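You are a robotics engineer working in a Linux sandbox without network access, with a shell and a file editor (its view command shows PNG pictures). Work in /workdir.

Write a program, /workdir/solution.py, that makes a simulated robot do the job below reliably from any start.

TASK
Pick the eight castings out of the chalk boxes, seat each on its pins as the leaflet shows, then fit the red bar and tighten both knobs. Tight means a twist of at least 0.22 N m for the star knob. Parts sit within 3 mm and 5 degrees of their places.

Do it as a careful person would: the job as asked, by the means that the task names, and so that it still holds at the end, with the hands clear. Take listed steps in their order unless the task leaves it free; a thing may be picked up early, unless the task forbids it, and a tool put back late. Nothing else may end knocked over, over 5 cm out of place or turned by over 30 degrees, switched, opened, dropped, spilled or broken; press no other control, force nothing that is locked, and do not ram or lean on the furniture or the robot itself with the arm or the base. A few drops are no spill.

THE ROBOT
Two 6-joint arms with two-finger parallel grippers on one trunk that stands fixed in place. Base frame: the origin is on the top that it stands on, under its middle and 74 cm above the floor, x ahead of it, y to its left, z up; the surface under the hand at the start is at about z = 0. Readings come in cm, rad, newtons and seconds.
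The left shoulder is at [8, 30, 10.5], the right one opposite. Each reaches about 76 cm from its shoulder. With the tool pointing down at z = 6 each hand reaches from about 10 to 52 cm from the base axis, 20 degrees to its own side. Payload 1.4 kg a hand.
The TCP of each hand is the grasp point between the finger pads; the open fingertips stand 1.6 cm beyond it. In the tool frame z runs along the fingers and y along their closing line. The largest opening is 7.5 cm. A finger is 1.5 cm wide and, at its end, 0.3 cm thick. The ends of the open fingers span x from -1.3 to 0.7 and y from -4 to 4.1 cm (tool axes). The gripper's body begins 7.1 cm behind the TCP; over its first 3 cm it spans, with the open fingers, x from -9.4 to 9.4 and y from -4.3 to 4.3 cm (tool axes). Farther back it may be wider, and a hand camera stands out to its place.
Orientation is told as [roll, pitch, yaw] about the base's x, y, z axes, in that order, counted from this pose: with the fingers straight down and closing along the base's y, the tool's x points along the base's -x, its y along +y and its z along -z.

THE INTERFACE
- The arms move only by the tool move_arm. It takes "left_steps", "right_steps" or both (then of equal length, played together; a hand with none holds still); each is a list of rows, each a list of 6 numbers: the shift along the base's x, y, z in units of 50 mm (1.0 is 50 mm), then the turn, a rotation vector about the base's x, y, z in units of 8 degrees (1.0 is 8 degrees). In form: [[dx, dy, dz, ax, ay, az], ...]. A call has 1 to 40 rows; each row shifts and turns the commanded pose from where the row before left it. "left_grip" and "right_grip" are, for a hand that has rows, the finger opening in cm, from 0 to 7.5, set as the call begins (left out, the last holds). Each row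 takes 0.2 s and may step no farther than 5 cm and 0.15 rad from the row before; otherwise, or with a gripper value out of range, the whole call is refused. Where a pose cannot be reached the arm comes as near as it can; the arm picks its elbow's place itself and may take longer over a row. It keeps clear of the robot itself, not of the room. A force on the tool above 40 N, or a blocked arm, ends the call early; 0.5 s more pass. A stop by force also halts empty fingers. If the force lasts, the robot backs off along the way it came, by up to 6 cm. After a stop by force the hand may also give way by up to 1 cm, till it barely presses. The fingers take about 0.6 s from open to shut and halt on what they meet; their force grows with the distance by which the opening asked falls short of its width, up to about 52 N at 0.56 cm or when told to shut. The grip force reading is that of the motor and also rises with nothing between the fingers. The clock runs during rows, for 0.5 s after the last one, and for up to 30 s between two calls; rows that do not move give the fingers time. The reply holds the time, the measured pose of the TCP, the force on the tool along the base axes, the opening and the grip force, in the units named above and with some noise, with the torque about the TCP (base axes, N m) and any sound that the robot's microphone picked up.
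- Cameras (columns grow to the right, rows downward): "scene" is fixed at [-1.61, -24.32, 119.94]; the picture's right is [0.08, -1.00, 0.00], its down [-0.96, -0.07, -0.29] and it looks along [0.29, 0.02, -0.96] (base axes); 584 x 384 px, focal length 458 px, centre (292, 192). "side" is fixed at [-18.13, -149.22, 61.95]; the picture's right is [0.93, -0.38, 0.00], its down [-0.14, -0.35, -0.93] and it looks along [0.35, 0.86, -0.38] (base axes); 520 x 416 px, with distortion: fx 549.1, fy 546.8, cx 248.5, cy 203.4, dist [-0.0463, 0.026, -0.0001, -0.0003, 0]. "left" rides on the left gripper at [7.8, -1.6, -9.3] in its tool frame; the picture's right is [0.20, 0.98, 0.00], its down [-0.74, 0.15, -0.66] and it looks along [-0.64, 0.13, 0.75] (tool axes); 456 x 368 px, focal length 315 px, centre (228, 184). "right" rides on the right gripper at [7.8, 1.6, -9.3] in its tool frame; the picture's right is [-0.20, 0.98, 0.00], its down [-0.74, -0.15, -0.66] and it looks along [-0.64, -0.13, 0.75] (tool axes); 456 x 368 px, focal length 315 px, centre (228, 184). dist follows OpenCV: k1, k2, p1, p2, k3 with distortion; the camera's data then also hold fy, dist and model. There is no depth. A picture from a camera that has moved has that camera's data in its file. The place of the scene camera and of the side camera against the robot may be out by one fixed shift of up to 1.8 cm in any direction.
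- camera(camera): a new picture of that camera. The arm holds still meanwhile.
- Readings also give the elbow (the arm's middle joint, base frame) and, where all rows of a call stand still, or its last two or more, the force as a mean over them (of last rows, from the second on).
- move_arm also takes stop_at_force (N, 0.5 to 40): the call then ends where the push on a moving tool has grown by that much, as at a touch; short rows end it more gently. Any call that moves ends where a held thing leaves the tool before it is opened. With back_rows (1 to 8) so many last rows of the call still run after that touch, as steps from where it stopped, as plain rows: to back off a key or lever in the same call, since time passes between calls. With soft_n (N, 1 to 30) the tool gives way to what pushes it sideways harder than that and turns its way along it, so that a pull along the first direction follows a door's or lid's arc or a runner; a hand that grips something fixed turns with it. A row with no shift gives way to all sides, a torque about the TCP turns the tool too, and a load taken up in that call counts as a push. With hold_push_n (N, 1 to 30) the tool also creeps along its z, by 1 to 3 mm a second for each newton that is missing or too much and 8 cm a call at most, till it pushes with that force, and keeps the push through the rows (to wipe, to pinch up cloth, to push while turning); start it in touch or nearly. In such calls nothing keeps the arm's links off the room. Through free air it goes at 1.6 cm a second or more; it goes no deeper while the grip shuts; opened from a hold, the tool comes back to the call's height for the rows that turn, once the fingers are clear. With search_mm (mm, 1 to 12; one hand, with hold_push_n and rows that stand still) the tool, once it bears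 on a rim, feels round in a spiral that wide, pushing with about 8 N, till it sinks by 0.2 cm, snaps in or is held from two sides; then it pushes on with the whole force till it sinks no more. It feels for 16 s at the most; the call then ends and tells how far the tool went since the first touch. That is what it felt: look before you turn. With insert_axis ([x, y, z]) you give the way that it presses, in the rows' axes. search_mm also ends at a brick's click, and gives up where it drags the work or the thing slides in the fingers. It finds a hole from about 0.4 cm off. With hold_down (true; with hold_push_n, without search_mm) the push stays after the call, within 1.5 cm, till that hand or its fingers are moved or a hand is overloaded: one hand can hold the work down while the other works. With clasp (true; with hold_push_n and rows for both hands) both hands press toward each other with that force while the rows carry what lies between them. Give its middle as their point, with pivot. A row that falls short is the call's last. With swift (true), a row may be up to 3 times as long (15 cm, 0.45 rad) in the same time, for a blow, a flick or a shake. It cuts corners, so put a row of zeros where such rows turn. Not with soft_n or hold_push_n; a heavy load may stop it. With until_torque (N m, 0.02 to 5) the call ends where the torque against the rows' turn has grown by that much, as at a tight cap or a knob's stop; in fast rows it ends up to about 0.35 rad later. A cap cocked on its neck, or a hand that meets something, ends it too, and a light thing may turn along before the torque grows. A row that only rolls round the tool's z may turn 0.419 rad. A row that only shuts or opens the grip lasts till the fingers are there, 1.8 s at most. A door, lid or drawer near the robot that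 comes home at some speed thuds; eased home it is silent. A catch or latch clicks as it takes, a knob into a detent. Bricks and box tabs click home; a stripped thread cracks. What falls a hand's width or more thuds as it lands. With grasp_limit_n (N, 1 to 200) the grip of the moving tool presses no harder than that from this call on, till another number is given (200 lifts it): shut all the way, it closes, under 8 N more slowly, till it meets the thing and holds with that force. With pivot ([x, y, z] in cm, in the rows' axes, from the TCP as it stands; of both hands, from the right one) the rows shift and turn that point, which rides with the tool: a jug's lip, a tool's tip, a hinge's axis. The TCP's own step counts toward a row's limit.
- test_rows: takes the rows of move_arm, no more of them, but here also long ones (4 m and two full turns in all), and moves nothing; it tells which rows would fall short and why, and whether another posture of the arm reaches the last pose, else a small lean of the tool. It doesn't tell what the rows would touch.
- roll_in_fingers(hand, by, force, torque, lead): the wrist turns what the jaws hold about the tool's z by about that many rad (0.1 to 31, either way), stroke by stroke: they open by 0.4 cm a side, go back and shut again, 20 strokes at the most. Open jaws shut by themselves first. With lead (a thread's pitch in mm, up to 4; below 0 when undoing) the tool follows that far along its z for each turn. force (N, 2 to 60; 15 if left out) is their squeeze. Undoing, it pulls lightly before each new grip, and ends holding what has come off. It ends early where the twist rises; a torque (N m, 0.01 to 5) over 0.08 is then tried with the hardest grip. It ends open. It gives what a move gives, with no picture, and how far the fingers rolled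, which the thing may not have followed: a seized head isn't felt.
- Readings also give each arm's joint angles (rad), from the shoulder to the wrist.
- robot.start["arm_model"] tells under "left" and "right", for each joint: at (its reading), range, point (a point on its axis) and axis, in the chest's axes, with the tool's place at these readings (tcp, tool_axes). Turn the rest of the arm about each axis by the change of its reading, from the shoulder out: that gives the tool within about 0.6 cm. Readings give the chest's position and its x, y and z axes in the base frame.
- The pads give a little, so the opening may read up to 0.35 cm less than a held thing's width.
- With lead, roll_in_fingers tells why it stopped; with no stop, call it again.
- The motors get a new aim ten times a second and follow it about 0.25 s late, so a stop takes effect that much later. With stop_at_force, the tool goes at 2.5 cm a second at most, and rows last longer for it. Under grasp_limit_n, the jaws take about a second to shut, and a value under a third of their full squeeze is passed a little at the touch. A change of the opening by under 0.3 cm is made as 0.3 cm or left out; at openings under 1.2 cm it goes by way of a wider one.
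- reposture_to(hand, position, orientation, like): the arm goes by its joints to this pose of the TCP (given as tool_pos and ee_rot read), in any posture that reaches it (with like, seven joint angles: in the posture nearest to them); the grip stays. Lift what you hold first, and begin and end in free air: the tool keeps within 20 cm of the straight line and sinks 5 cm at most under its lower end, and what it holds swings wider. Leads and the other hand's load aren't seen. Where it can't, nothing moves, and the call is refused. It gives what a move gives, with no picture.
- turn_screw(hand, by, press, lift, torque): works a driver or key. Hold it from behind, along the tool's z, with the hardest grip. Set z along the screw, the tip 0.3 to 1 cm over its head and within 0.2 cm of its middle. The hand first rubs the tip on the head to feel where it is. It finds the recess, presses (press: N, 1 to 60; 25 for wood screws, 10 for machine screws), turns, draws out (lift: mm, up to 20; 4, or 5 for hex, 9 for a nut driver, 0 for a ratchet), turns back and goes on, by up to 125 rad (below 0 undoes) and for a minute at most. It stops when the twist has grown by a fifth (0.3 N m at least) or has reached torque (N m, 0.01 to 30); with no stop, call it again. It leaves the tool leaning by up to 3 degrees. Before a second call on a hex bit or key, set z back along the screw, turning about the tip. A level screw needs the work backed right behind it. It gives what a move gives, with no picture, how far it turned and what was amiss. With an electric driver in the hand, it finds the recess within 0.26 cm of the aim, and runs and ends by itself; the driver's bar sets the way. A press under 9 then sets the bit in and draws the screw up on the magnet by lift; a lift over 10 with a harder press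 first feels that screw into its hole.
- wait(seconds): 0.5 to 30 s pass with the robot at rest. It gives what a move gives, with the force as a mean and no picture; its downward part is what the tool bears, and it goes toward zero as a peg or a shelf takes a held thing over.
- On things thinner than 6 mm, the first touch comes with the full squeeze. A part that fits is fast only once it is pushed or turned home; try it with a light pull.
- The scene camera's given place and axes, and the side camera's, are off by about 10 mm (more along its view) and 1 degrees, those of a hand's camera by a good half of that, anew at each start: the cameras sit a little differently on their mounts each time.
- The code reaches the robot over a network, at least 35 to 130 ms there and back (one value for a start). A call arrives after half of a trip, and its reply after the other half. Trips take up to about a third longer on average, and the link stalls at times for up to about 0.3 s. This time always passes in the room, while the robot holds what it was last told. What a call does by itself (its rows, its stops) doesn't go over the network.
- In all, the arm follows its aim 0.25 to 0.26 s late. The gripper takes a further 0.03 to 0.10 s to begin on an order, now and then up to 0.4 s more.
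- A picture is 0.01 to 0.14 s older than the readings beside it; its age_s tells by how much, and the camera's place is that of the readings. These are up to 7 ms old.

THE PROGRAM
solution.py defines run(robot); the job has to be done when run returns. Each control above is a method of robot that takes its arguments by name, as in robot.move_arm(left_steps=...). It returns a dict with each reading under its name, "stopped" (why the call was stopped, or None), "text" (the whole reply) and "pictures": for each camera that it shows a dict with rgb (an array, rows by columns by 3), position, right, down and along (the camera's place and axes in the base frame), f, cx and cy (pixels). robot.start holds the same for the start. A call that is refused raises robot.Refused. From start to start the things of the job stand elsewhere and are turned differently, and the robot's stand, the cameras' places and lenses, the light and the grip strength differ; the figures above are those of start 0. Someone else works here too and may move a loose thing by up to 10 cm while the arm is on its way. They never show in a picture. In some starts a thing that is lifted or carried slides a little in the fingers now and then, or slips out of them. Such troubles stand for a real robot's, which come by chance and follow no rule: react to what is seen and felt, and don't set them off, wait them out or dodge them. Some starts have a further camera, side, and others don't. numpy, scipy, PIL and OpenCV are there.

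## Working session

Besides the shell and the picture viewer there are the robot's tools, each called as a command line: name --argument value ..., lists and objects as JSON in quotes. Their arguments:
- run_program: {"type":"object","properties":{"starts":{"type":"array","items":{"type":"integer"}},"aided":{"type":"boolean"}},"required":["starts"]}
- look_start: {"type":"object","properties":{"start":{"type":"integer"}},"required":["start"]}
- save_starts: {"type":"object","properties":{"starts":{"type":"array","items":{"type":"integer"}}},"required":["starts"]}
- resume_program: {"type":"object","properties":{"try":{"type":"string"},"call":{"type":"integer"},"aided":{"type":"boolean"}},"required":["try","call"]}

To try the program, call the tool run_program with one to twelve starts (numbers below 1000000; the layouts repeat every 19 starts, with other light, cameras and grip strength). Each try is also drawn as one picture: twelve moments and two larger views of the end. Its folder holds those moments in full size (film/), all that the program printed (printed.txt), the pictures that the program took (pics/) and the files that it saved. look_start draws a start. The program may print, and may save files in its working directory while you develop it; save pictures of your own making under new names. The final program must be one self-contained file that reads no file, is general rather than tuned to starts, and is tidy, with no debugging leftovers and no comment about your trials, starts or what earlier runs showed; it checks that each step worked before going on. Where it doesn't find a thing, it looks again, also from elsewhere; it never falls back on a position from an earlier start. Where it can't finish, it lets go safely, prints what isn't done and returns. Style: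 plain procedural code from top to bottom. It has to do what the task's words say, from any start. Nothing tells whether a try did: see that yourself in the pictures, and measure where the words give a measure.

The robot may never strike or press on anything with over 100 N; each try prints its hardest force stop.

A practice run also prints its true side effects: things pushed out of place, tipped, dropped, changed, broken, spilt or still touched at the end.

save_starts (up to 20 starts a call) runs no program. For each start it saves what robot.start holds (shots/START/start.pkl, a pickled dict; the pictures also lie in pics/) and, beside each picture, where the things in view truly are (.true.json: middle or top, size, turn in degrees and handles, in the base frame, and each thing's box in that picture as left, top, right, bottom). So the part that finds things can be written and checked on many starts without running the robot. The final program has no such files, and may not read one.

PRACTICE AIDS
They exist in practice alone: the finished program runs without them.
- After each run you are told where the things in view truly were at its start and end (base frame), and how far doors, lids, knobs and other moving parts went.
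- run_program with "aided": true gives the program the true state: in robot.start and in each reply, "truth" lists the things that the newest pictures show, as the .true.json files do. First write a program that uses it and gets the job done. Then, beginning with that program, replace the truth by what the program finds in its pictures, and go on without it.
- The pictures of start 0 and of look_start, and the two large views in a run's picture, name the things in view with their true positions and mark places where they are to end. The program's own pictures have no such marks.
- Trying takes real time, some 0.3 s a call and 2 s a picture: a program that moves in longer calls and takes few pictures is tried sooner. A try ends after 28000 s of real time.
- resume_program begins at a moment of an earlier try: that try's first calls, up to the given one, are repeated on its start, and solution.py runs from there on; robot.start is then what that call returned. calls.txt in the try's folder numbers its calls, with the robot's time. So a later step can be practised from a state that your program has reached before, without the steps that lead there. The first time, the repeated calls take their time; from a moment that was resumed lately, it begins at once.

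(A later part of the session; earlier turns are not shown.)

```bash
cd /workdir && cat src/30_models.py src/40_find.py
```

```text
# ---------------------------------------------------------------- models of the things

def casting_shape(name):
    """Bosses, webs and nest of a casting, about the middle of its underside."""
    shape, hand, row, y = NESTS[name]
    bosses = np.array(SHAPES[shape]["bosses"], float) * [1, hand, 1, 1]
    middle = bosses[:, :2].mean(0)
    bosses[:, :2] -= middle
    grips = [(x - middle[0], hand * y - middle[1], hand * angle * DEG + half, width, cost)
             for x, y, angles, width, cost in GRIPS[shape] for angle in angles for half in (0, np.pi)]
    return dict(SHAPES[shape], name=name, bosses=bosses, grips=grips,
                nest=flat(row * ROW_X, y, np.pi * (row < 0), PAD_TOP) @ shift(*middle))


def casting_model(name):
    model = casting_shape(name)
    bosses, ring = model["bosses"], spokes(RING_POINTS)
    edges = [level_edges(np.r_[b[:2] + ring * (b[3] + RIM_IN), b[:2] + ring * (b[2] - RIM_OUT)],
                         CASTING_HEIGHT - RIM_Z, np.r_[ring, -ring]) for b in bosses]
    xy = grid_of((7.0, 0.1), (5.0, 0.1))
    xy = xy[outline_distance(model, xy) < 0]
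    on_boss = (norm(xy[:, None] - bosses[:, :2], axis=2) < bosses[:, 2]).any(1)
    relief = at_height(xy, np.where(on_boss, CASTING_HEIGHT, WEB_HEIGHT))
    return dict(model, kind="casting", channel="shade", edges=np.concatenate(edges), relief=relief,
                marks=at_height(bosses[model["pinned"], :2], 0.0), entry=PIN_TOP - PAD_TOP, turns=1,
                **grip_table(model["grips"], 0.35))


def rounded_box(half, radius, step):
    """Points round a rectangle with rounded corners, and their outward normals."""
    points, normals = [], []
    for k, normal in enumerate(spokes(4)):
        along, length = normal[::-1] * [-1, 1], half[1 - k % 2] - radius
        for t in np.linspace(-length, length, int(2 * length / step[k % 2]) + 2):
            points.append(normal * half[k % 2] + t * along)
            normals.append(normal)
    return np.array(points), np.array(normals)


def bar_model():
    xy = grid_of((BAR_HALF[0], 0.1), (BAR_HALF[1], 0.1))
    relief = at_height(xy, np.where((abs(xy) <= RIB_HALF).all(1), RIB_TOP, BAR_THICK))
    prisms = [(*rounded_box(BAR_HALF, 0.6, (0.15, 0.4)), 0.0, BAR_THICK),
              (*rounded_box(RIB_HALF, 0.1, (0.3, 0.4)), BAR_THICK, RIB_TOP)]
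    grips = [(0.0, 0.0, yaw, 2 * RIB_HALF[1], 0.0) for yaw in (0, np.pi)]
    return dict(kind="bar", channel="red", polarity=-1, prisms=prisms, relief=relief, turns=2,
                nest=flat(0, 0, np.pi / 2, POST_TOP), entry=STUD_TOP - POST_TOP,
                marks=np.array([(-STUD_Y, 0, 0), (STUD_Y, 0, 0)]), **grip_table(grips, BAR_THICK + 0.4))


def knob_model(way):
    ring = spokes(24)
    prisms = [(LOBE_OUT * lobe + LOBE_RADIUS * ring, ring, STAR_FOOT + 0.05, KNOB_HEIGHT - 0.05) for lobe in spokes(6)]
    prisms.append((STAR_CORE * ring, ring, STAR_FOOT + 0.05, KNOB_HEIGHT - 0.05))
    width = 2 * (LOBE_OUT * np.sin(60 * DEG) + LOBE_RADIUS)
    grips = [(0.0, 0.0, k * 15 * DEG, *((3.8, ROUGH_GRIP) if k % 4 else (width, 0.0))) for k in range(24)]
    return dict(kind="knob", channel="shade", polarity=1, prisms=prisms, turns=24,
                relief=disc(0, 0, LOBE_OUT + LOBE_RADIUS, KNOB_HEIGHT), marks=np.zeros((1, 3)),
                nest=flat(0, way * STUD_Y, 0, POST_TOP + BAR_THICK), entry=STUD_TOP - POST_TOP - BAR_THICK,
                **grip_table(grips, 1.0))


def grip_table(grips, floor):
    """Each grip at each lean, as the tool's pose on the thing, with the fingertips at height floor."""
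    table = []
    for x, y, yaw, width, cost in grips:
        for lean in LEANS:
            pose = flat(x, y, yaw) @ turn(y=-lean) @ DOWN @ shift(0.25 * np.sin(3 * lean), 0, -0.85)
            lowest = apply(pose, [(-0.55, 0, TIP), (0.6, 0, TIP)])[:, 2].min()
            table.append((shift(z=floor - lowest) @ pose, width, lean, cost >= ROUGH_GRIP,
                          cost + ((lean - 6 * DEG) / 0.35) ** 2))
    return dict(zip(("grips", "widths", "leans", "rough", "costs"), map(np.array, zip(*table))))


def edges_of(model, pic, T):
    """A casting's bright rims; of the bar or a knob, the outline that it shows to this camera."""
    if "edges" in model:
        return model["edges"]
    eye, edges = (inv(T) @ pic["pose"])[:2, 3], []
    cover = np.zeros(pic["shade"].shape, np.float32)
    for xy, normals, foot, top in model["prisms"]:
        edges.append(level_edges(xy, np.where(((eye - xy) * normals).sum(1) > 0, foot, top), normals))
        corners = np.clip(project(pic, T, np.r_[at_height(xy, foot), at_height(xy, top)]) - 0.5, -2000, 2000)
        cv2.fillConvexPoly(cover, cv2.convexHull((corners * 8).astype(np.int32)), 1.0, shift=3)
    edges = np.concatenate(edges)
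    uv, normal = edge_pixels(pic, T, edges)
    edges = edges[sample(cover, (uv + 2.5 * normal)[None])[0] < 0.3]
    edges[:, 2] = edges[:, 0] + model["polarity"] * (edges[:, 2] - edges[:, 0])
    return edges


def outline_distance(model, xy):
    """How far points lie outside a casting's outline, seen from above."""
    bosses = model["bosses"]
    distance = (norm(xy[:, None] - bosses[:, :2], axis=2) - bosses[:, 2]).min(1)
    for i, j, half_i, half_j in model["webs"]:
        start, span = bosses[i, :2], bosses[j, :2] - bosses[i, :2]
        t = np.clip((xy - start) @ span / (span @ span), 0, 1)
        distance = np.minimum(distance, norm(xy - start - t[:, None] * span, axis=1) - half_i - t * (half_j - half_i))
    return distance


def jig_map():
    """The distance to the nearest yellow outline, on a grid of JIG_CELL over the plate."""
    xy = grid_of((PLATE_HALF[0] + 2, JIG_CELL), (PLATE_HALF[1] + 2, JIG_CELL))
    distance = np.min([outline_distance(model, apply(inv(model["nest"]), at_height(xy, 0.0))[:, :2])
                       for model in map(casting_shape, NESTS)], 0) - OUTLINE_GAP
    return distance.reshape(len(np.unique(xy[:, 0])), -1)


def jig_relief():
    """Points on top of the jig's plate, pins and studs."""
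    points = [at_height(grid_of((PLATE_HALF[0], MAP_CELL / 2), (PLATE_HALF[1], MAP_CELL / 2)), 0.0)]
    for model in map(casting_shape, NESTS):
        for x, y, _, bore in model["bosses"]:
            points.append(disc(*apply(model["nest"], (x, y, 0))[:2], bore, PAD_TOP))
        for (x, y, _, bore), top in zip(model["bosses"][model["pinned"]], (INNER_PIN_TOP, PIN_TOP, PIN_TOP)):
            points.append(disc(*apply(model["nest"], (x, y, 0))[:2], bore, top))
    for y in (-STUD_Y, STUD_Y):
        points += [disc(0, y, 1.0, POST_TOP), disc(0, y, 0.4, STUD_TOP)]
    return np.concatenate(points)


def finger_edges(gap):
    edges = []
    for way in (-1, 1):
        corners = (FINGER_OUTLINE + [0, gap / 2, 0]) * [1, way, 1]
        outward = [(0, way, 0), (0, way, 0), (0, 0, 1), (-0.5, -way, 0.5), (-1, -way, 0)]
        for start, end, out, count in zip(corners, corners[1:], outward, (10, 10, 3, 4, 14)):
            points = start + (np.arange(count)[:, None] + 0.5) / count * (end - start)
            edges.append(edge_points(points, (end - start) / norm(end - start), np.array(out, float)))
    return np.concatenate(edges)


def finger_mask(pic, tool, gap):
    """1 where the hand hides the view of its own camera."""
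    mask = np.zeros(pic["shade"].shape, np.uint8)
    for way in (-1, 1):
        corners = [project(pic, tool, [(x, way * (gap / 2 + y), z) for x, y in
                                       ((back, inner), (front, inner), (front, outer))])
                   for z, back, front, inner, outer in FINGER_SECTIONS]
        for pair in zip(corners, corners[1:]):
            cv2.fillConvexPoly(mask, cv2.convexHull(np.concatenate(pair).astype(np.int32)), 1)
    mask[-45:] = 1
    return cv2.dilate(mask, np.ones((7, 7), np.uint8)).astype(np.float32)

# ---------------------------------------------------------------- finding things in a picture

def yellow_lines(pic):
    """The pixels along the middle of thin yellow lines."""
    rgb = np.log(pic["colour"] + 30)
    yellow = cv2.GaussianBlur((rgb[..., 0] + rgb[..., 1]) / 2 - rgb[..., 2], (0, 0), 1.3)
    gy, gx = np.gradient(yellow)
    gxy, gxx = np.gradient(gx)
    gyy = np.gradient(gy, axis=0)
    curve = (gxx + gyy) / 2 - np.hypot((gxx - gyy) / 2, gxy)
    angle = 0.5 * np.arctan2(2 * gxy, gxx - gyy) + np.pi / 2
    nx, ny = np.cos(angle), np.sin(angle)
    step = -(gx * nx + gy * ny) / np.minimum(curve, -1e-6)
    around = cv2.blur(pic["shade"], (9, 9))
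    line = (curve < -0.014) & (abs(step) < 0.6) & (pic["shade"] > around) & (pic["red"] < 0.25) & (pic["hidden"] == 0)
    rows, columns = np.nonzero(line)
    return np.c_[columns + 0.5 + (step * nx)[line], rows + 0.5 + (step * ny)[line]]


def off_outline(outlines, xy):
    cells = (xy + np.add(PLATE_HALF, 2)) / JIG_CELL
    return map_coordinates(outlines, np.moveaxis(cells, -1, 0), order=1, mode="nearest")


def fit_jig(pic, outlines, prior, spread, search):
    """The jig's pose that lays its outlines on the picture's yellow lines, and how many points agree."""
    pixels = yellow_lines(pic)
    xy, depth = on_plane(pic, inv(prior) @ pic["pose"], pixels, 0.0)
    near = (abs(xy) < np.add(PLATE_HALF, search)).all(1)
    pixels, xy, scale = pixels[near], xy[near], pic["f"] / depth[near]
    if len(pixels) < 60:
        return dict(count=0, match=0.0)
    shifts = grid_of((search, 0.2), (search, 0.2))
    score = np.exp(-(off_outline(outlines, xy[::1 + len(xy) // 400] - shifts[:, None]) / 0.25) ** 2).mean(1)

    def errors(v):
        camera = inv(prior @ twist(v * spread)) @ pic["pose"]
        return off_outline(outlines, on_plane(pic, camera, pixels, 0.0)[0]) * scale

    v = np.r_[0, 0, 0, shifts[score.argmax()], 0] / spread
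    for soft in (6, 3, 1.5, 0.7):
        v, covariance = solve(errors, v, 3, soft)
    agree = abs(errors(v)) < 0.8
    return dict(pose=prior @ twist(v * spread), covariance=covariance * np.outer(spread, spread),
                count=agree.sum(), match=agree.mean())


def top_view(pic, channel, corner, size, cell, z):
    """A channel resampled on the plane at height z, rows along x and columns along y."""
    x, y = (corner[i] + cell * np.arange(int(size[i] / cell)) for i in (0, 1))
    points = at_height(np.stack(np.meshgrid(x, y, indexing="ij"), -1), z)
    pixels = project(pic, np.eye(4), points)
    return sample(pic[channel], pixels), in_sight(pic, pixels)


def peaks(image, floor, apart, most):
    """The highest local maxima, as (row, column)."""
    top = (image >= cv2.dilate(image, np.ones((apart, apart), np.uint8))) & (image > floor)
    return np.argwhere(top)[np.argsort(-image[top])[:most]]


def ring_response(view, visible, radius, bore, cell):
    """How much each place of a top view looks like a bright boss with a dark bore."""
    reach = int((radius + 0.45) / cell)
    r = np.hypot(*np.mgrid[-reach:reach + 1, -reach:reach + 1]) * cell
    zones = [r < bore, (r > bore + 0.08) & (r < radius - 0.05), (r > radius + 0.08) & (r < radius + 0.45)]
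    hole, face, rim = (cv2.filter2D(view, -1, (zone / zone.sum()).astype(np.float32)) for zone in zones)
    quarters = []
    for way in spokes(4):
        zone = zones[1] & (np.tensordot(way, np.mgrid[-reach:reach + 1, -reach:reach + 1], 1) * cell > 0.6 * r)
        quarters.append(cv2.filter2D(view, -1, (zone / zone.sum()).astype(np.float32)))
    return np.where(visible, np.minimum(np.min(quarters, 0) - hole, 2 * (face - rim) + 0.1), 0).astype(np.float32)


def casting_template(model, blur):
    """Points on and around a casting, with the shade expected there."""
    xy = grid_of((7.0, 0.2), (5.0, 0.2))
    outside = outline_distance(model, xy)
    r = norm(xy[:, None] - model["bosses"][:, :2], axis=2)

    def smooth(values, width):
        return cv2.GaussianBlur(values.reshape(71, -1).astype(np.float32), (0, 0), width / 0.2).ravel()

    def within(radii):
        return np.clip((radii - r).max(1) / 0.2 + 0.5, 0, 1)

    value = np.where(outside < -0.1, 0.15, -0.6 * smooth(outside < 0, 0.8))
    value += within(model["bosses"][:, 2] - 0.05) * (0.5 - value)
    value += within(model["bosses"][:, 3]) * (-0.7 - value)
    z = np.select([within(model["bosses"][:, 2] + 0.3) > 0, outside < 0], [CASTING_HEIGHT, WEB_HEIGHT], 0.7)
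    return at_height(xy, z)[outside < 0.6], smooth(value, blur)[outside < 0.6]


def likeness(pic, template, poses):
    """The correlation of the picture with a template at each pose, less for what is out of sight."""
    points, value = template
    world = np.einsum("kij,nj->kni", poses[:, :3, :3], points) + poses[:, None, :3, 3]
    pixels = project(pic, np.eye(4), world)
    weight = in_sight(pic, pixels).astype(np.float32)
    count = weight.sum(1, keepdims=True) + 1e-6
    seen = sample(pic["shade"], pixels)
    seen = (seen - (seen * weight).sum(1, keepdims=True) / count) * weight
    value = (value - (value * weight).sum(1, keepdims=True) / count) * weight
    spread = ((seen ** 2).sum(1) + 0.05 ** 2 * count[:, 0]) * ((value ** 2).sum(1) + 1e-6)
    return (seen * value).sum(1) / np.sqrt(spread) * np.sqrt(weight.mean(1))


def spot_castings(pic, models, corner, size, cell):
    """Likely places of these castings on the table within an area: (likeness, name, pose), best first."""
    view, visible = top_view(pic, "shade", corner, size, cell, CASTING_HEIGHT)
    rings = {(r, bore): ring_response(view, visible, r, bore, cell)
             for r, bore in {tuple(b[2:]) for model in models for b in model["bosses"]}}
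    loose = {key: cv2.dilate(image, np.ones((3, 3), np.uint8)) for key, image in rings.items()}
    angles = np.arange(180) * 2 * DEG
    turns = np.array([turn(z=angle)[:2, :2] for angle in angles])
    blur = max(0.08, 0.6 * pic["pose"][2, 3] / pic["f"])
    found = []
    for model in models:
        bosses, template, tried = model["bosses"], casting_template(model, blur), []
        for anchor in bosses[:2]:
            spots = corner + cell * peaks(rings[tuple(anchor[2:])], 0.03, int(1.2 / cell) | 1, 60)
            places = spots[:, None, None] + np.einsum("aij,bj->abi", turns, bosses[:, :2] - anchor[:2])
            for spot, place in zip(spots, places):
                cells = (place - corner)[..., ::-1] / cell + 0.5
                fit = np.mean([np.tanh(sample(loose[tuple(b[2:])], cells[None, :, i])[0] / 0.2)
                               for i, b in enumerate(bosses)], 0)
                tried += [(fit[a], flat(*spot, angles[a]) @ shift(*-anchor[:2]))
                          for a, _ in peaks(fit[:, None], 0.1, 9, 3)]
        poses = np.array([T for _, T in sorted(tried, key=lambda entry: -entry[0])[:60]]).reshape(-1, 4, 4)
        if not len(poses):
            continue
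        for T in poses[np.argsort(-likeness(pic, template, poses))[:6]]:
            for step in (0.2, 0.1, 0.1):
                options = T @ np.array([flat(x * step, y * step, a * step / 4) for x, y, a in grid_of(*[(1, 1)] * 3)])
                scores = likeness(pic, template, options)
                T = options[scores.argmax()]
            found.append((scores.max(), model["name"], T))
    return sorted(found, key=lambda entry: -entry[0])


def spot_rectangle(pic, channel, half, z):
    """The place on the table of a rectangle that stands out in this channel: (likeness, pose)."""
    view, visible = top_view(pic, channel, *TABLE, 0.5, z)
    view = np.where(visible, np.clip((view - np.median(view[visible])) / 0.3, 0, 1), 0.3).astype(np.float32)
    reach = np.ceil(np.hypot(*half) + 3)
    xy = grid_of((reach, 0.5), (reach, 0.5))
    best = (0.0, np.eye(4))
    for angle in np.arange(-90, 90, 2) * DEG:
        outside = (abs(xy @ turn(z=angle)[:2, :2]) - half).max(1).reshape(int(4 * reach + 1), -1)
        inner, rim = outside < 0, (outside > 0.5) & (outside < 3)
        response = cv2.filter2D(view, -1, (inner / inner.sum() - rim / rim.sum()).astype(np.float32))
        if response.max() > best[0]:
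            cell = np.unravel_index(response.argmax(), response.shape)
            best = (response.max(), flat(*(TABLE[0] + 0.5 * np.array(cell)), angle))
    return best


def spot_knobs(pic, corner, size, cell):
    """Likely places of knobs within an area, as dark discs on the bare table: (likeness, pose), best first."""
    view, visible = top_view(pic, "shade", corner, size, cell, KNOB_HEIGHT - 0.5)
    if not visible.any():
        return []
    view = view - np.median(view[visible])
    reach = int(3.6 / cell)
    offsets = np.mgrid[-reach:reach + 1, -reach:reach + 1] * cell
    r = np.hypot(*offsets)
    inner, outer = [], []
    for way in spokes(6):
        sector = np.tensordot(way, offsets, 1) >= 0.8 * r
        for means, zone in ((inner, sector & (r < 1.5)), (outer, sector & (r > 2.6) & (r < 3.6))):
            means.append(cv2.filter2D(view, -1, (zone / zone.sum()).astype(np.float32)))
    around = np.median(outer, 0)
    contrast = np.minimum(around - np.max(inner, 0), 0.4) - np.sort(abs(outer - around), 0)[3] - abs(around) / 2
    contrast = np.where(visible, cv2.blur(contrast, (3, 3)), 0).astype(np.float32)
    return [(3 * contrast[tuple(spot)], flat(*(corner + cell * spot), 0.0))
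            for spot in peaks(contrast, 0.1, int(4 / cell) | 1, 5)]


def spot_leaflet(pic, jig):
    """The ends of the foot of the leaflet's stand: the near edge of the white area beyond the jig."""
    corner, cell = jig[:2, 3] + [8, -50], 0.25
    view, visible = top_view(pic, "shade", corner, (36, 100), cell, 0.0)
    table = np.median(top_view(pic, "shade", corner - [25, 0], (25, 100), 1.0, 0.0)[0])
    white = cv2.morphologyEx((visible & (view > table + 0.25)).astype(np.uint8), cv2.MORPH_CLOSE, np.ones((5, 5)))
    count, labels, stats, _ = cv2.connectedComponentsWithStats(white)
    if count < 2 or stats[1:, cv2.CC_STAT_AREA].max() * cell ** 2 < 100:
        return None
    area = labels == 1 + stats[1:, cv2.CC_STAT_AREA].argmax()
    columns = np.flatnonzero(area.any(0))
    front = corner + cell * np.c_[area.argmax(0)[columns], columns]
    lines = [(slope, x) for slope in np.arange(-0.5, 0.5, 0.01) for x in front[::8] @ [1, -slope]]
    on_line = max((abs(front @ [1, -slope] - x) < 0.5 for slope, x in lines), key=np.sum)
    return front[on_line][[0, -1]]
```

```bash
cd /workdir && cat src/50_arm.py src/60_see.py
```

```text
# ---------------------------------------------------------------- the arms

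def read_pose(reply, side):
    T = shift(*reply[side + "_tool_pos"])
    T[:3, :3] = Rotation.from_euler("xyz", reply[side + "_ee_rot"]).as_matrix()
    return T @ DOWN


def new_arm(start, side):
    tool = read_pose(start, side)
    mount = inv(tool) @ prepared(start["pictures"][side])["given"]
    return dict(side=side, q=inverse(side, tool), command=inverse(side, tool), bias=np.zeros(6), trail=TRAIL.copy(),
                gap=start[side + "_finger_gap"], given_mount=mount, mount=mount, load=np.zeros((0, 3)))


def joint_errors(errors, q):
    """How far the joints truly lie from their readings: offsets, and sag as the arm stretches."""
    forearm = np.sin(q[..., 1] + q[..., 2])
    total = errors[:6] + np.zeros_like(q)
    total[..., 1] += errors[6] * (np.sin(q[..., 1]) + forearm - 1.3)
    total[..., 2] += errors[7] * (forearm - 0.9)
    return total


def pose_at(belief, side, q):
    errors = belief[ARM_AT[side]]
    return forward(side, q + joint_errors(errors, q)) @ turn(*errors[8:])


def tool_of(job, arm):
    return pose_at(job["belief"], arm["side"], arm["q"])


def joints_for(job, side, T):
    """The joint readings at which the tool truly has this pose."""
    errors = job["belief"][ARM_AT[side]]
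    q = inverse(side, T @ turn(*-errors[8:]))
    return q - joint_errors(errors, q - errors[:6])


def leeway(job, side, T):
    """How far the joints stay from their limits at these poses, with room left for their trail."""
    q, (low, high) = joints_for(job, side, T), JOINT_RANGE[side]
    bend = q[..., 2] + job["belief"][ARM_AT[side]][2] - low[2]
    return np.minimum((np.minimum(q - low, high - q) - TRAIL).min(-1), bend)


def take_reply(job, moved, reply):
    for side, arm in job["arms"].items():
        arm["q"] = inverse(side, read_pose(reply, side))
        arm["gap"] = reply[side + "_finger_gap"]
        if reply["stopped"] and side == moved["side"]:
            arm["command"] = arm["q"].copy()
    return reply


def rows_for(arm, commands):
    """The rows of move_arm that lead through these joint commands."""
    rows = []
    for q in np.clip(commands, *JOINT_RANGE[arm["side"]]):
        before, after = forward(arm["side"], arm["command"]), forward(arm["side"], q)
        row = np.r_[(after - before)[:3, 3] / 5, untwist(after @ inv(before))[:3] / (8 * DEG)]
        parts = int(max(norm(row[:3]), norm(row[3:])) / 0.98) + 1
        rows += [(row / parts).tolist()] * parts
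        arm["command"] = q
    return rows


def drive(job, arm, path, rest=2, touching=False, **options):
    """Follows a path of joint readings, each joint led by as much as it trails. False if it was stopped."""
    path = np.vstack([arm["q"], path])
    ways, way, last = np.zeros_like(path), np.zeros(6), path[0]
    for k, q in enumerate(path):
        moves = abs(q - last) * LEVER > 0.04
        ways[k] = way = np.where(moves, np.sign(q - last), way)
        last = np.where(moves, q, last)
    ways = np.where(ways == 0, ways[(ways != 0).argmax(0), np.arange(6)], ways)
    rows = rows_for(arm, np.where(ways == 0, arm["command"], path + arm["bias"] + ways * arm["trail"]))
    rows += [[0.0] * 6] * rest
    for k in range(0, len(rows), 40):
        reply = job["robot"].move_arm(**{arm["side"] + "_steps": rows[k:k + 40]}, **options)
        if take_reply(job, arm, reply)["stopped"]:
            return False
    if not touching:
        miss = np.clip(path[-1] - arm["q"], -TRAIL, TRAIL) * abs(way) * (0.5 if len(path) < 8 else 0.2)
        arm["bias"] = np.clip(arm["bias"] + miss, -3 * TRAIL, 3 * TRAIL)
        arm["trail"] = np.clip(arm["trail"] + 0.3 * miss * way, 0.6 * TRAIL, 1.5 * TRAIL)
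    return True


def slide(job, arm, goal, pace=1.0, **options):
    """Moves the tool along a straight line, by about pace cm a row."""
    start = tool_of(job, arm)
    way = untwist(inv(start) @ goal)
    count = int(max(norm(way[3:]), 25 * norm(way[:3])) / pace) + 1
    poses = np.array([start @ twist(way * k / count) for k in range(1, count + 1)])
    return drive(job, arm, joints_for(job, arm["side"], poses), **options)


def miss_of(job, arm, goal, points):
    """How far the worst of these points of the tool lies from where the goal puts it."""
    return norm(apply(tool_of(job, arm), points) - apply(goal, points), axis=1).max()


def settle(job, arm, goal, points, tolerance, tries=4):
    for _ in range(tries):
        if miss_of(job, arm, goal, points) < tolerance:
            break
        slide(job, arm, goal)


def set_fingers(job, arm, opening, **options):
    options.update({arm["side"] + "_steps": [[0.0] * 6], arm["side"] + "_grip": float(opening)})
    return take_reply(job, arm, job["robot"].move_arm(**options))


def joint_path(start, goal, lift, pace):
    """Joint readings from start to goal, drawn toward the tucked posture on the way by this share."""
    t = np.linspace(0, 1, 101)[:, None]
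    swing = np.clip((t - 0.2 * lift) / (1 - 0.4 * lift), 0, 1)
    path = start + swing * (goal - start)
    path[:, 1:5] += lift * np.clip(np.minimum(t, 1 - t) / 0.25, 0, 1) * (TUCKED - path)[:, 1:5]
    length = np.r_[0, np.cumsum(norm(np.diff(path, axis=0) * np.maximum(LEVER, 37), axis=1) + 1e-6)]
    count = int(length[-1] / pace) + 3
    share = np.arange(1, count + 1) / count
    ease = min(0.5, 2.5 / count)
    share = np.cumsum(np.minimum(np.minimum(share, 1 - share + 0.5 / count) / ease, 1))
    return np.stack([np.interp(share / share[-1] * length[-1], length, joint) for joint in path.T], 1)


def swing_to(job, arm, q):
    """Goes through free air to these joint readings, no higher than it has to."""
    best = None
    for lift in (0, 0.1, 0.2, 0.35, 0.5, 0.75, 1.0):
        path = np.vstack([arm["q"], joint_path(arm["q"], q, lift, 1.5)])
        poses = np.array([pose_at(job["belief"], arm["side"], step) for step in path])
        room = clearance(job["wide map"], poses, np.r_[hand_points(arm["gap"]), arm["load"]])
        steps = np.arange(len(room))
        wanted = np.minimum(1.2, np.minimum(room[0] + 0.1 * steps, room[-1] + 0.1 * steps[::-1]) - 0.3)
        if best is None or (room - wanted).min() > best[0]:
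            best = ((room - wanted).min(), lift)
        if best[0] >= 0:
            break
    return drive(job, arm, joint_path(arm["q"], q, best[1], 3.5 if len(arm["load"]) else 5.0))


def park(job, arm, posture):
    q = posture * [np.sign(BASE[arm["side"]][1]), 1, 1, 1, 1, 1]
    if abs(arm["q"] - q)[:4].max() > 0.15:
        swing_to(job, arm, np.r_[q[:5], np.clip(arm["q"][5], -1, 1)])


def travel(job, arm, goal):
    """Takes the tool to a pose in free air, once the other arm is out of its way."""
    for other in job["arms"].values():
        if other is not arm and other["q"][0] * np.sign(BASE[other["side"]][1]) < ASIDE[0] - 0.2:
            park(job, other, ASIDE)
    return swing_to(job, arm, joints_for(job, arm["side"], goal))


# ---------------------------------------------------------------- room to move

def hand_points(gap):
    """Points on the fingers, the gripper's body and its camera, in tool axes."""
    fingers = [(x, way * (gap / 2 + y), z) for way in (-1, 1)
               for level in np.linspace(FINGER_SECTIONS[:-1], FINGER_SECTIONS[1:], 4).reshape(-1, 5)
               for z, back, front, inner, outer in [level]
               for x in np.linspace(back, front, 4) for y in (inner, outer)]
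    body = grid_of((5.0, 2.5), (4.3, 4.3), (7.0, 3.5)) + [-TCP_OUT, 0, -14.1]
    camera = grid_of((1.6, 1.6), (3.2, 1.6), (1.5, 3.0)) + [7.8, 0, -9.3]
    return np.r_[fingers, body, camera]


def map_cells(xy):
    return np.clip(np.rint((xy - MAP[0]) / MAP_CELL).astype(int), 0, np.array(MAP[1]) - 1)


def clearance(heights, poses, points):
    """For each pose, the least height of these points of the tool over what stands below them."""
    world = np.einsum("kij,nj->kni", poses[:, :3, :3], points) + poses[:, None, :3, 3]
    cells = map_cells(world[..., :2])
    return (world[..., 2] - heights[cells[..., 0], cells[..., 1]]).min(1)


def raise_map(heights, points):
    cells = map_cells(points[:, :2])
    np.maximum.at(heights, (cells[:, 0], cells[:, 1]), points[:, 2])


def disc(x, y, radius, z):
    xy = grid_of(*[(radius, MAP_CELL / 2)] * 2)
    return at_height(xy[norm(xy, axis=1) <= radius] + [x, y], z)


def draw_maps(job, without=None):
    """Height maps of all that stands on the table, grown by a small margin and by a wide one."""
    heights = np.zeros(MAP[1], np.float32)
    for x, y, radius, z in FIXTURES:
        raise_map(heights, disc(x, y, radius, z))
    heights[map_cells(np.array([WALL_X, 0]))[0]:] = 100
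    if job["leaflet"] is not None:
        start, end = job["leaflet"]
        slope = grid_of((5.0, MAP_CELL / 2), (norm(end - start) / 2 + 1, MAP_CELL / 2)) + [5, 0]
        stand = flat(*(start + end) / 2, np.arctan2(start[0] - end[0], end[1] - start[1]))
        raise_map(heights, apply(stand, at_height(slope, 1.5 + slope[:, 0] * LEAFLET_SLOPE)))
    if job["jig seen"]:
        raise_map(heights, apply(jig_of(job["belief"]), job["jig relief"]))
    for name, T in job["places"].items():
        if name != without:
            raise_map(heights, apply(T, job["models"][name]["relief"]))
    for key, cells in (("close map", 3), ("wide map", 13)):
        job[key] = cv2.dilate(heights, cv2.getStructuringElement(cv2.MORPH_ELLIPSE, (cells, cells)))

# ---------------------------------------------------------------- looking and learning

def jig_of(belief):
    return flat(*belief[JIG_AT])


def loose_of(belief):
    return flat(*belief[LOOSE_AT])


def aim_camera(job, pic):
    """Gives a hand camera's picture the pose that the belief puts it at."""
    arm = job["arms"][pic["side"]]
    pic["tool"] = pose_at(job["belief"], arm["side"], pic["q"])
    pic["pose"] = pic["tool"] @ arm["mount"]
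    return pic


def look(job, arm):
    side = arm["side"]
    pic = prepared(job["robot"].camera(camera=side)["pictures"][side])
    arm["q"] = inverse(side, pic["given"] @ inv(arm["given_mount"]))
    pic = aim_camera(job, dict(pic, side=side, q=arm["q"], gap=arm["gap"]))
    pic["hidden"] = finger_mask(pic, pic["tool"], arm["gap"])
    return pic


def learn(job, pic, place, fit):
    """Updates the belief from one sighting of a thing whose pose is place(belief).

    Returns the thing's pose as the arm should take it from where it is now.
    """
    side, mount = pic["side"], job["arms"][pic["side"]]["mount"]
    seen = inv(pic["pose"]) @ fit["pose"]

    def miss(belief):
        return untwist(inv(pose_at(belief, side, pic["q"]) @ mount @ seen) @ place(belief))

    blur = 4 * fit["covariance"]
    noise = blur + np.diag(VIEW_NOISE ** 2)
    belief, doubt = job["belief"], job["doubt"]
    for _ in range(2):
        r, jacobian = linearised(miss, belief)
        r = r + jacobian @ (job["belief"] - belief)
        scatter = jacobian @ doubt @ jacobian.T + noise
        surprise = max(1.0, r @ inv(scatter) @ r / 20)
        gain = doubt @ jacobian.T @ inv(scatter + (surprise ** 2 - 1) * noise)
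        belief = job["belief"] - gain @ r
    job["belief"], job["doubt"] = belief, doubt - gain @ jacobian @ doubt
    return aim_camera(job, pic)["pose"] @ seen @ twist(blur @ inv(noise) @ miss(belief))


def see_jig(job, pic):
    """The jig's pose as this picture shows it, or as believed where too little of it shows."""
    fit = fit_jig(pic, job["outlines"], jig_of(job["belief"]), np.array([0.02] * 3 + [0.6] * 3), 0.8)
    return learn(job, pic, jig_of, fit) if fit["count"] >= 150 else jig_of(job["belief"])


def view_poses(target, yaws, leans, distances):
    """Tool poses whose camera has the target in the free part of its picture, with their costs."""
    options = [(yaw, lean, distance) for yaw in yaws for lean in leans for distance in distances]
    poses = [shift(*target) @ turn(z=yaw) @ turn(y=-lean) @ DOWN @ shift(*-(CAMERA_AT + distance * VIEW_RAY))
             for yaw, lean, distance in options]
    return np.array(poses), np.array([distance + 20 * abs(lean) for _, lean, distance in options])


def view_from(job, side, target, yaw, distances, yaw_cost):
    """The best free pose from which this hand sees the target, turned about as wished: (cost, pose)."""
    yaws = yaw + np.arange(-12, 12) * 15 * DEG
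    poses, costs = view_poses(target, yaws, np.arange(-10, 31, 10) * DEG, distances)
    costs = costs + yaw_cost * np.repeat(abs(yaws - yaw), len(poses) // len(yaws))
    free = (leeway(job, side, poses) > 0.02) & (clearance(job["wide map"], poses, hand_points(OPEN)) > 2.0)
    costs = np.where(free & (poses[:, 2, 3] > 6.0), costs, np.inf)
    return costs.min(), poses[costs.argmin()]


def fit_mount(arm, pics):
    """Finds where the camera sits on the hand, from the open fingers in its pictures."""
    fits = []
    for pic in pics:
        pic, edges = dict(pic, pose=arm["given_mount"], hidden=0 * pic["hidden"]), finger_edges(pic["gap"])
        rough = best_shift(pic, "shade", edges, np.eye(4), grid_of(*[(1.6, 0.16)] * 3), 2.5)[0]
        fits.append(fit_edges(pic, "shade", edges, np.eye(4), np.array([0.01] * 3 + [0.6] * 3), rough))
    fits = sorted(fits, key=lambda fit: -fit["match"])[:(len(fits) + 1) // 2]
    arm["mount"] = inv(twist(np.median([untwist(fit["pose"]) for fit in fits], 0))) @ arm["given_mount"]


def calibrate(job, arm, views):
    """Looks at the jig from several sides, to learn where it is and how the arm errs."""
    side, pics = arm["side"], []
    jig = jig_of(job["belief"])
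    toward = np.arctan2(jig[1, 3] - BASE[side][1], jig[0, 3] - BASE[side][0])
    set_fingers(job, arm, OPEN)
    for x, y, yaw in ((0, 0, 0), (-4, 8, -70), (4, -8, 70), (4, 8, 0), (-4, -8, 0))[:views]:
        cost, pose = view_from(job, side, apply(jig, (x, y, 0)), toward + yaw * DEG, (26, 30, 36), 20.0)
        if np.isfinite(cost) and travel(job, arm, pose):
            pics.append(look(job, arm))
    if not pics:
        return False
    fit_mount(arm, pics)
    for pic in pics:
        pic["hidden"] = finger_mask(aim_camera(job, pic), pic["tool"], pic["gap"])
    wide = np.array([0.06] * 3 + [3.0, 3.0, 1.5])
    trials = [(fit_jig(pic, job["outlines"], jig @ shift(z=z) @ turn(z=half), wide, 7.0), half, pic)
              for pic in pics for half in (0.0, np.pi) for z in (-1.0, 1.0)]
    fit, half, first = max(trials, key=lambda trial: trial[0]["count"] * trial[0]["match"])
    if fit["count"] < 200 or fit["match"] < 0.45:
        return False
    job["belief"][JIG_AT][2] += half
    learn(job, first, jig_of, fit)
    for pic in pics:
        fit = fit_jig(aim_camera(job, pic), job["outlines"], jig_of(job["belief"]), wide / 2, 3.0)
        if pic is not first and fit["count"] >= 200 and fit["match"] >= 0.45:
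            learn(job, pic, jig_of, fit)
    return True


def scene_picture(job):
    """A picture of the scene camera, with the robot masked out."""
    pic = prepared(job["robot"].camera(camera="scene")["pictures"]["scene"])
    pic["pose"] = job["scene fix"] @ pic["given"]
    limbs = [((0, 0, 0), (0, 0, 80), 6.0)]
    for side, arm in job["arms"].items():
        foot, tool = np.array([*BASE[side], 0.0]), tool_of(job, arm)
        elbow = apply(shift(*foot) @ turn(z=arm["q"][0]) @ shift(SHOULDER_OUT, 0, SHOULDER_Z) @ turn(y=arm["q"][1]),
                      (0, 0, UPPER_ARM))
        wrist, body = apply(tool, [(-TCP_OUT, 0, -HAND - WRIST), (0, 0, -7)])
        limbs += [(foot, foot + [0, 0, SHOULDER_Z], 6.5), (foot + [0, 0, SHOULDER_Z], elbow, 5.5),
                  (elbow, wrist, 7.0), (wrist, body, 9.5)]
    for start, end, radius in limbs:
        points = np.linspace(start, end, 30)
        for pixel, depth in zip(project(pic, np.eye(4), points), apply(inv(pic["pose"]), points)[:, 2]):
            cv2.circle(pic["hidden"], tuple(np.clip(pixel, -5000, 5000).astype(int).tolist()),
                       int(radius * pic["f"] / max(depth, 20)), 1.0, -1)
    return pic


def note_bare_table(job, pic):
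    """Notes which cells of the map show nothing but the table, or chalk on it."""
    view, visible = top_view(pic, "shade", MAP[0], np.multiply(MAP[1], MAP_CELL), MAP_CELL, 0.5)
    even = cv2.morphologyEx(view, cv2.MORPH_OPEN, np.ones((5, 5), np.uint8))
    level = np.clip((even - np.median(even[visible])) * 100 + 128, 0, 255).astype(np.uint8)
    odd = abs(level.astype(int) - cv2.medianBlur(level, 61)) > 16
    odd |= top_view(pic, "red", MAP[0], np.multiply(MAP[1], MAP_CELL), MAP_CELL, 0.5)[0] > 0.3
    job["bare"][visible] = cv2.dilate(odd.astype(np.uint8), np.ones((9, 9), np.uint8))[visible] == 0
```

```bash
cd /workdir && cat src/65_things.py src/70_plan.py
```

```text
# ---------------------------------------------------------------- keeping track of the loose things

def match_near(pic, model, T, search, swing, spread):
    """Fits a model near the pose T: within search cm along its own level, and within the angle swing."""
    step = max(0.12, search / 12)
    shifts = at_height(grid_of((search, step), (search, step)), 0.0)
    angle = step / norm(model["relief"][:, :2], axis=1).max()
    poses = [T @ turn(z=k * angle) for k in range(-int(swing / angle), int(swing / angle) + 1, 2)] + [T]
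    tried = [best_shift(pic, model["channel"], edges_of(model, pic, pose)[::2], pose, shifts) for pose in poses]
    pose = max(tried, key=lambda entry: entry[1])[0]
    for reaches in ((6, 4), (2.5, 1.5)):
        prior = T @ levelled(inv(T) @ pose, 0.0)
        fit = fit_edges(pic, model["channel"], edges_of(model, pic, pose), prior, spread, pose, reaches)
        pose = fit["pose"]
    return fit


def convincing(fit):
    return fit["match"] > 0.75 and fit["seen"] > 0.3


def overlap(job, name, T, other, U):
    """Whether two things at these poses would stand on the same ground."""
    if norm(T[:2, 3] - U[:2, 3]) > 24:
        return False
    a, b = (apply(pose, job["models"][n]["relief"][::7])[:, :2] for n, pose in ((name, T), (other, U)))
    near = cdist(a, b) < 0.3
    return max(near.any(0).mean(), near.any(1).mean()) > 0.12


def claim(job, name, T):
    """Notes where a thing lies; whatever else was thought to lie there doesn't."""
    for other, place in list(job["places"].items()):
        if other != name and other not in job["done"] and overlap(job, name, T, other, place):
            forget(job, other)
    job["places"][name] = T
    job["sure"].add(name)


def forget(job, name):
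    job["places"].pop(name, None)
    job["sure"].discard(name)


def note_sighting(job, pic, name, fit):
    """Takes a fit of a thing that lies flat on the table as its place, and learns from it."""
    job["belief"][LOOSE_AT] = *fit["pose"][:2, 3], yaw_of(fit["pose"])
    job["doubt"][LOOSE_AT, :] = job["doubt"][:, LOOSE_AT] = 0
    job["doubt"][LOOSE_AT, LOOSE_AT] = np.diag(DOUBT[LOOSE_AT] ** 2)
    claim(job, name, levelled(learn(job, pic, loose_of, fit)))


def loose_names(job, kind):
    return [name for name, model in job["models"].items() if model["kind"] == kind and name not in job["done"]]


def beside_jig(job, T):
    """Whether this place is on the table, off the jig and within the arms' range."""
    xy = apply(inv(jig_of(job["belief"])), T[:3, 3])[:2]
    return (abs(xy) > PLATE_HALF).any() and min(norm(T[:2, 3] - BASE[side]) for side in SIDES) < 72


def recognise(job, pic, name, middle, half):
    """Looks for a thing around this point in a hand's picture. Other castings are noted too."""
    model, corner, size, cell = job["models"][name], middle[:2] - half, (2 * half, 2 * half), half / 100
    if model["kind"] == "casting":
        spots = spot_castings(pic, [job["models"][n] for n in loose_names(job, "casting")], corner, size, cell)
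        distinct = []
        for score, other, T in spots:
            if score > 0.25 and not any(n == other and norm(U - T) < 1 for n, U in distinct):
                distinct.append((other, T))
        fits = [(other, match_near(pic, job["models"][other], T, 0.25, 0, ON_TABLE)) for other, T in distinct[:16]]
        fits = [(other, fit) for other, fit in fits if fit["good"].reshape(-1, 2 * RING_POINTS).mean(1).min() > 0.5]
    elif model["kind"] == "knob":
        fits = [(name, match_near(pic, model, T, 0.8, 30 * DEG, ON_TABLE)) for _, T in spot_knobs(pic, corner, size, cell)]
    else:
        T = spot_rectangle(pic, "red", BAR_HALF, 1.0)[1]
        fits = [(name, match_near(pic, model, T, 3.0, 4 * DEG, ON_TABLE))]
    taken = {}
    for other, fit in sorted(fits, key=lambda entry: -entry[1]["match"]):
        T = fit["pose"]
        if (convincing(fit) and fit["seen"] > 0.55 and other not in taken and beside_jig(job, T) and abs(T[2, 3]) < 1.0
                and not any(overlap(job, other, T, n, U["pose"]) for n, U in taken.items())):
            taken[other] = fit
            claim(job, other, levelled(T, 0.0))
    if name in taken:
        note_sighting(job, pic, name, taken[name])
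    return name in taken


def survey(job, pic):
    """Gives rough places to the things that no hand camera has confirmed, from a scene picture."""
    note_bare_table(job, pic)
    wanted = [name for name in job["models"] if name not in job["sure"]]
    spots = spot_castings(pic, [job["models"][name] for name in wanted if name in NESTS], *TABLE, 0.2)
    if "red bar" in wanted:
        score, T = spot_rectangle(pic, "red", BAR_HALF, 1.0)
        spots.append((score, "red bar", T))
    for score, T in spot_knobs(pic, *TABLE, 0.2):
        left = T[1, 3] > job["belief"][JIG_AT][1]
        spots += [(min(score, 0.7) - 0.02 * (left != (name == "left knob")), name, T)
                  for name in wanted if job["models"][name]["kind"] == "knob"]
    for name in wanted:
        forget(job, name)
    for score, name, T in sorted(spots, key=lambda entry: -entry[0]):
        if (score > 0.45 and name not in job["places"] and beside_jig(job, T)
                and not any(overlap(job, name, T, other, U) for other, U in job["places"].items())
                and not any(other == name and norm(T[:2, 3] - U[:2, 3]) < 3 for other, U in job["dead ends"])):
            job["places"][name] = T
    draw_maps(job)


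def view_place(job, name, target, wide, wish=None):
    """Looks at a point of the table with the hand that sees it best, and tells if the thing is there."""
    draw_maps(job)
    options = []
    for side in SIDES:
        wished = wish is not None and wish[0] == side
        yaw = wish[1] if wished else np.arctan2(target[1] - BASE[side][1], target[0] - BASE[side][0])
        cost, pose = view_from(job, side, target, yaw, (30, 33, 36, 40) if wide else (20, 23, 26, 30, 36), 3.0)
        options.append((cost - 6 * wished, side, pose))
    cost, side, pose = min(options, key=lambda option: option[0])
    if not np.isfinite(cost):
        return False
    arm = job["arms"][side]
    if arm["gap"] < OPEN - 0.5:
        set_fingers(job, arm, OPEN)
    return travel(job, arm, pose) and recognise(job, look(job, arm), name, target, 17 if wide else 12)


def find(job, name):
    """Gets a close look at a thing: where it was last seen, then by the scene camera, then all over the table."""
    job["dead ends"] = []
    for attempt in range(4):
        if name not in job["places"]:
            for arm in job["arms"].values():
                park(job, arm, (AWAY, ASIDE)[attempt == 2])
            survey(job, scene_picture(job))
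        if name in job["places"]:
            place, wish = job["places"][name], None
            plan = plan_move(job, name, ferry=False)
            if plan and name != "red bar":
                wish = plan["side"], yaw_of(place @ job["models"][name]["grips"][plan["grip"]] @ DOWN)
            for wide in (name == "red bar", True):
                if name in job["places"] and view_place(job, name, place[:3, 3] + [0, 0, 1.5], wide, wish):
                    return True
                wish = None
            job["dead ends"].append((name, place))
            forget(job, name)
    for x, y in sorted(grid_of((18, 18), (72, 18)) + [32, 0], key=lambda xy: xy[1]):
        if beside_jig(job, shift(x, y)) and view_place(job, name, np.array([x, y, 1.5]), True):
            return True
    return False

# ---------------------------------------------------------------- planning

def backed(poses, rise):
    """Tool poses drawn back along the fingers till they are this much higher."""
    result = np.array(poses)
    result[..., :3, 3] += poses[..., :3, 2] * rise / poses[..., 2:3, 2]
    return result


def reach_costs(job, side, poses, above):
    room = np.minimum(leeway(job, side, poses), leeway(job, side, above))
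    stretch = norm(poses[..., :2, 3] - BASE[side], axis=-1)
    return np.where(room > 0, 6 * np.maximum(0.15 - room, 0) + (stretch / 50) ** 2, np.inf)


def room_costs(job, model, poses, spare):
    """Rules out the grips whose fingers, opened by spare, or whose body would touch something else."""
    costs, gaps = np.zeros(len(poses)), np.ceil(4 * (model["widths"] + spare)) / 4
    for gap in np.unique(gaps):
        points, which = hand_points(gap), gaps == gap
        fingers = clearance(job["close map"], poses[which], points[points[:, 2] > -4.5])
        body = clearance(job["wide map"], poses[which], points[points[:, 2] <= -4.5])
        costs[which] = np.where((fingers > 0.1) & (body > 0.5), np.maximum(2 - body, 0), np.inf)
    return costs


def table_costs(job, side, model, place):
    """For each grip, the cost of taking the thing from this place on the table or leaving it there."""
    poses = place @ model["grips"]
    return reach_costs(job, side, poses, backed(poses, 4.0)) + room_costs(job, model, poses, 2.0)


def nest_costs(job, side, model):
    """For each grip, the least cost of fitting the thing, and by how much it is then turned in its nest."""
    turns = np.arange(model["turns"]) * 2 * np.pi / model["turns"]
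    costs = []
    for angle in turns:
        poses = jig_of(job["belief"]) @ model["nest"] @ turn(z=angle) @ model["grips"]
        cost = reach_costs(job, side, poses, shift(z=model["entry"] + 1.5) @ poses) + room_costs(job, model, poses, 0.9)
        if model["kind"] == "knob":
            cost += np.where(model["leans"] == 0, abs(joints_for(job, side, poses)[:, 5]), np.inf)
        costs.append(np.where(model["rough"], np.inf, 2 * cost + model["costs"]))
    return np.min(costs, 0), turns[np.argmin(costs, 0)]


def free_spots(job, model):
    """Places on the table where the thing could lie with room all round it."""
    spots = np.array([flat(x + 28, y, yaw + np.pi) for x, y, yaw in grid_of((18, 3), (54, 3), (np.pi * 11 / 12, np.pi / 6))])
    outline = cv2.convexHull(model["relief"][:, :2].astype(np.float32))[::2, 0]
    points = at_height(np.r_[outline + 1.0 * outline / norm(outline, axis=1, keepdims=True),
                             model["relief"][::97, :2]], 0.0)
    return spots[clearance(job["wide map"] + ~job["bare"], spots, points) > -0.1]


def plan_move(job, name, ferry=True):
    """The hand, grip and goal for a thing: its nest, or else a spot from which a new grip gets it there."""
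    model, place = job["models"][name], job["places"][name]
    draw_maps(job, name)
    take = {side: table_costs(job, side, model, place) for side in SIDES}
    fit = {side: nest_costs(job, side, model) for side in SIDES}
    totals = np.array([take[side] + fit[side][0] for side in SIDES])
    least = min(fit[side][0].min() for side in SIDES)
    index, grip = np.unravel_index(totals.argmin(), totals.shape)
    straight = dict(side=SIDES[index], grip=grip, spot=None, turn=fit[SIDES[index]][1][grip])
    if totals.min() < least + 4.0:
        return straight
    if not ferry:
        return None
    note_bare_table(job, scene_picture(job))
    spots = free_spots(job, model)

    def rough(side, costs):
        """For each spot, the least cost among the cheapest grips, by reach alone."""
        best = np.argsort(costs)[:40]
        poses = spots[:, None] @ model["grips"][best]
        return (reach_costs(job, side, poses, backed(poses, 4.0)) + costs[best]).min(1)

    take = {side: take[side] + model["costs"] for side in SIDES}
    costs = sum(np.minimum(*(rough(side, leg[side]) for side in SIDES))
                for leg in (take, {side: fit[side][0] for side in SIDES}))
    way = 0.02 * norm(spots[:, :2, 3] - place[:2, 3], axis=1)
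    best = (np.inf, None)
    for k in np.argsort(costs + way)[:120:3]:
        there = {side: table_costs(job, side, model, spots[k]) for side in SIDES}
        first = np.array([take[side] + there[side] for side in SIDES])
        total = first.min() + way[k] + min((there[side] + fit[side][0]).min() for side in SIDES)
        if total < best[0]:
            index, grip = np.unravel_index(first.argmin(), first.shape)
            best = (total, dict(side=SIDES[index], grip=grip, spot=spots[k], turn=0.0))
    return straight if totals.min() < best[0] else best[1]
```

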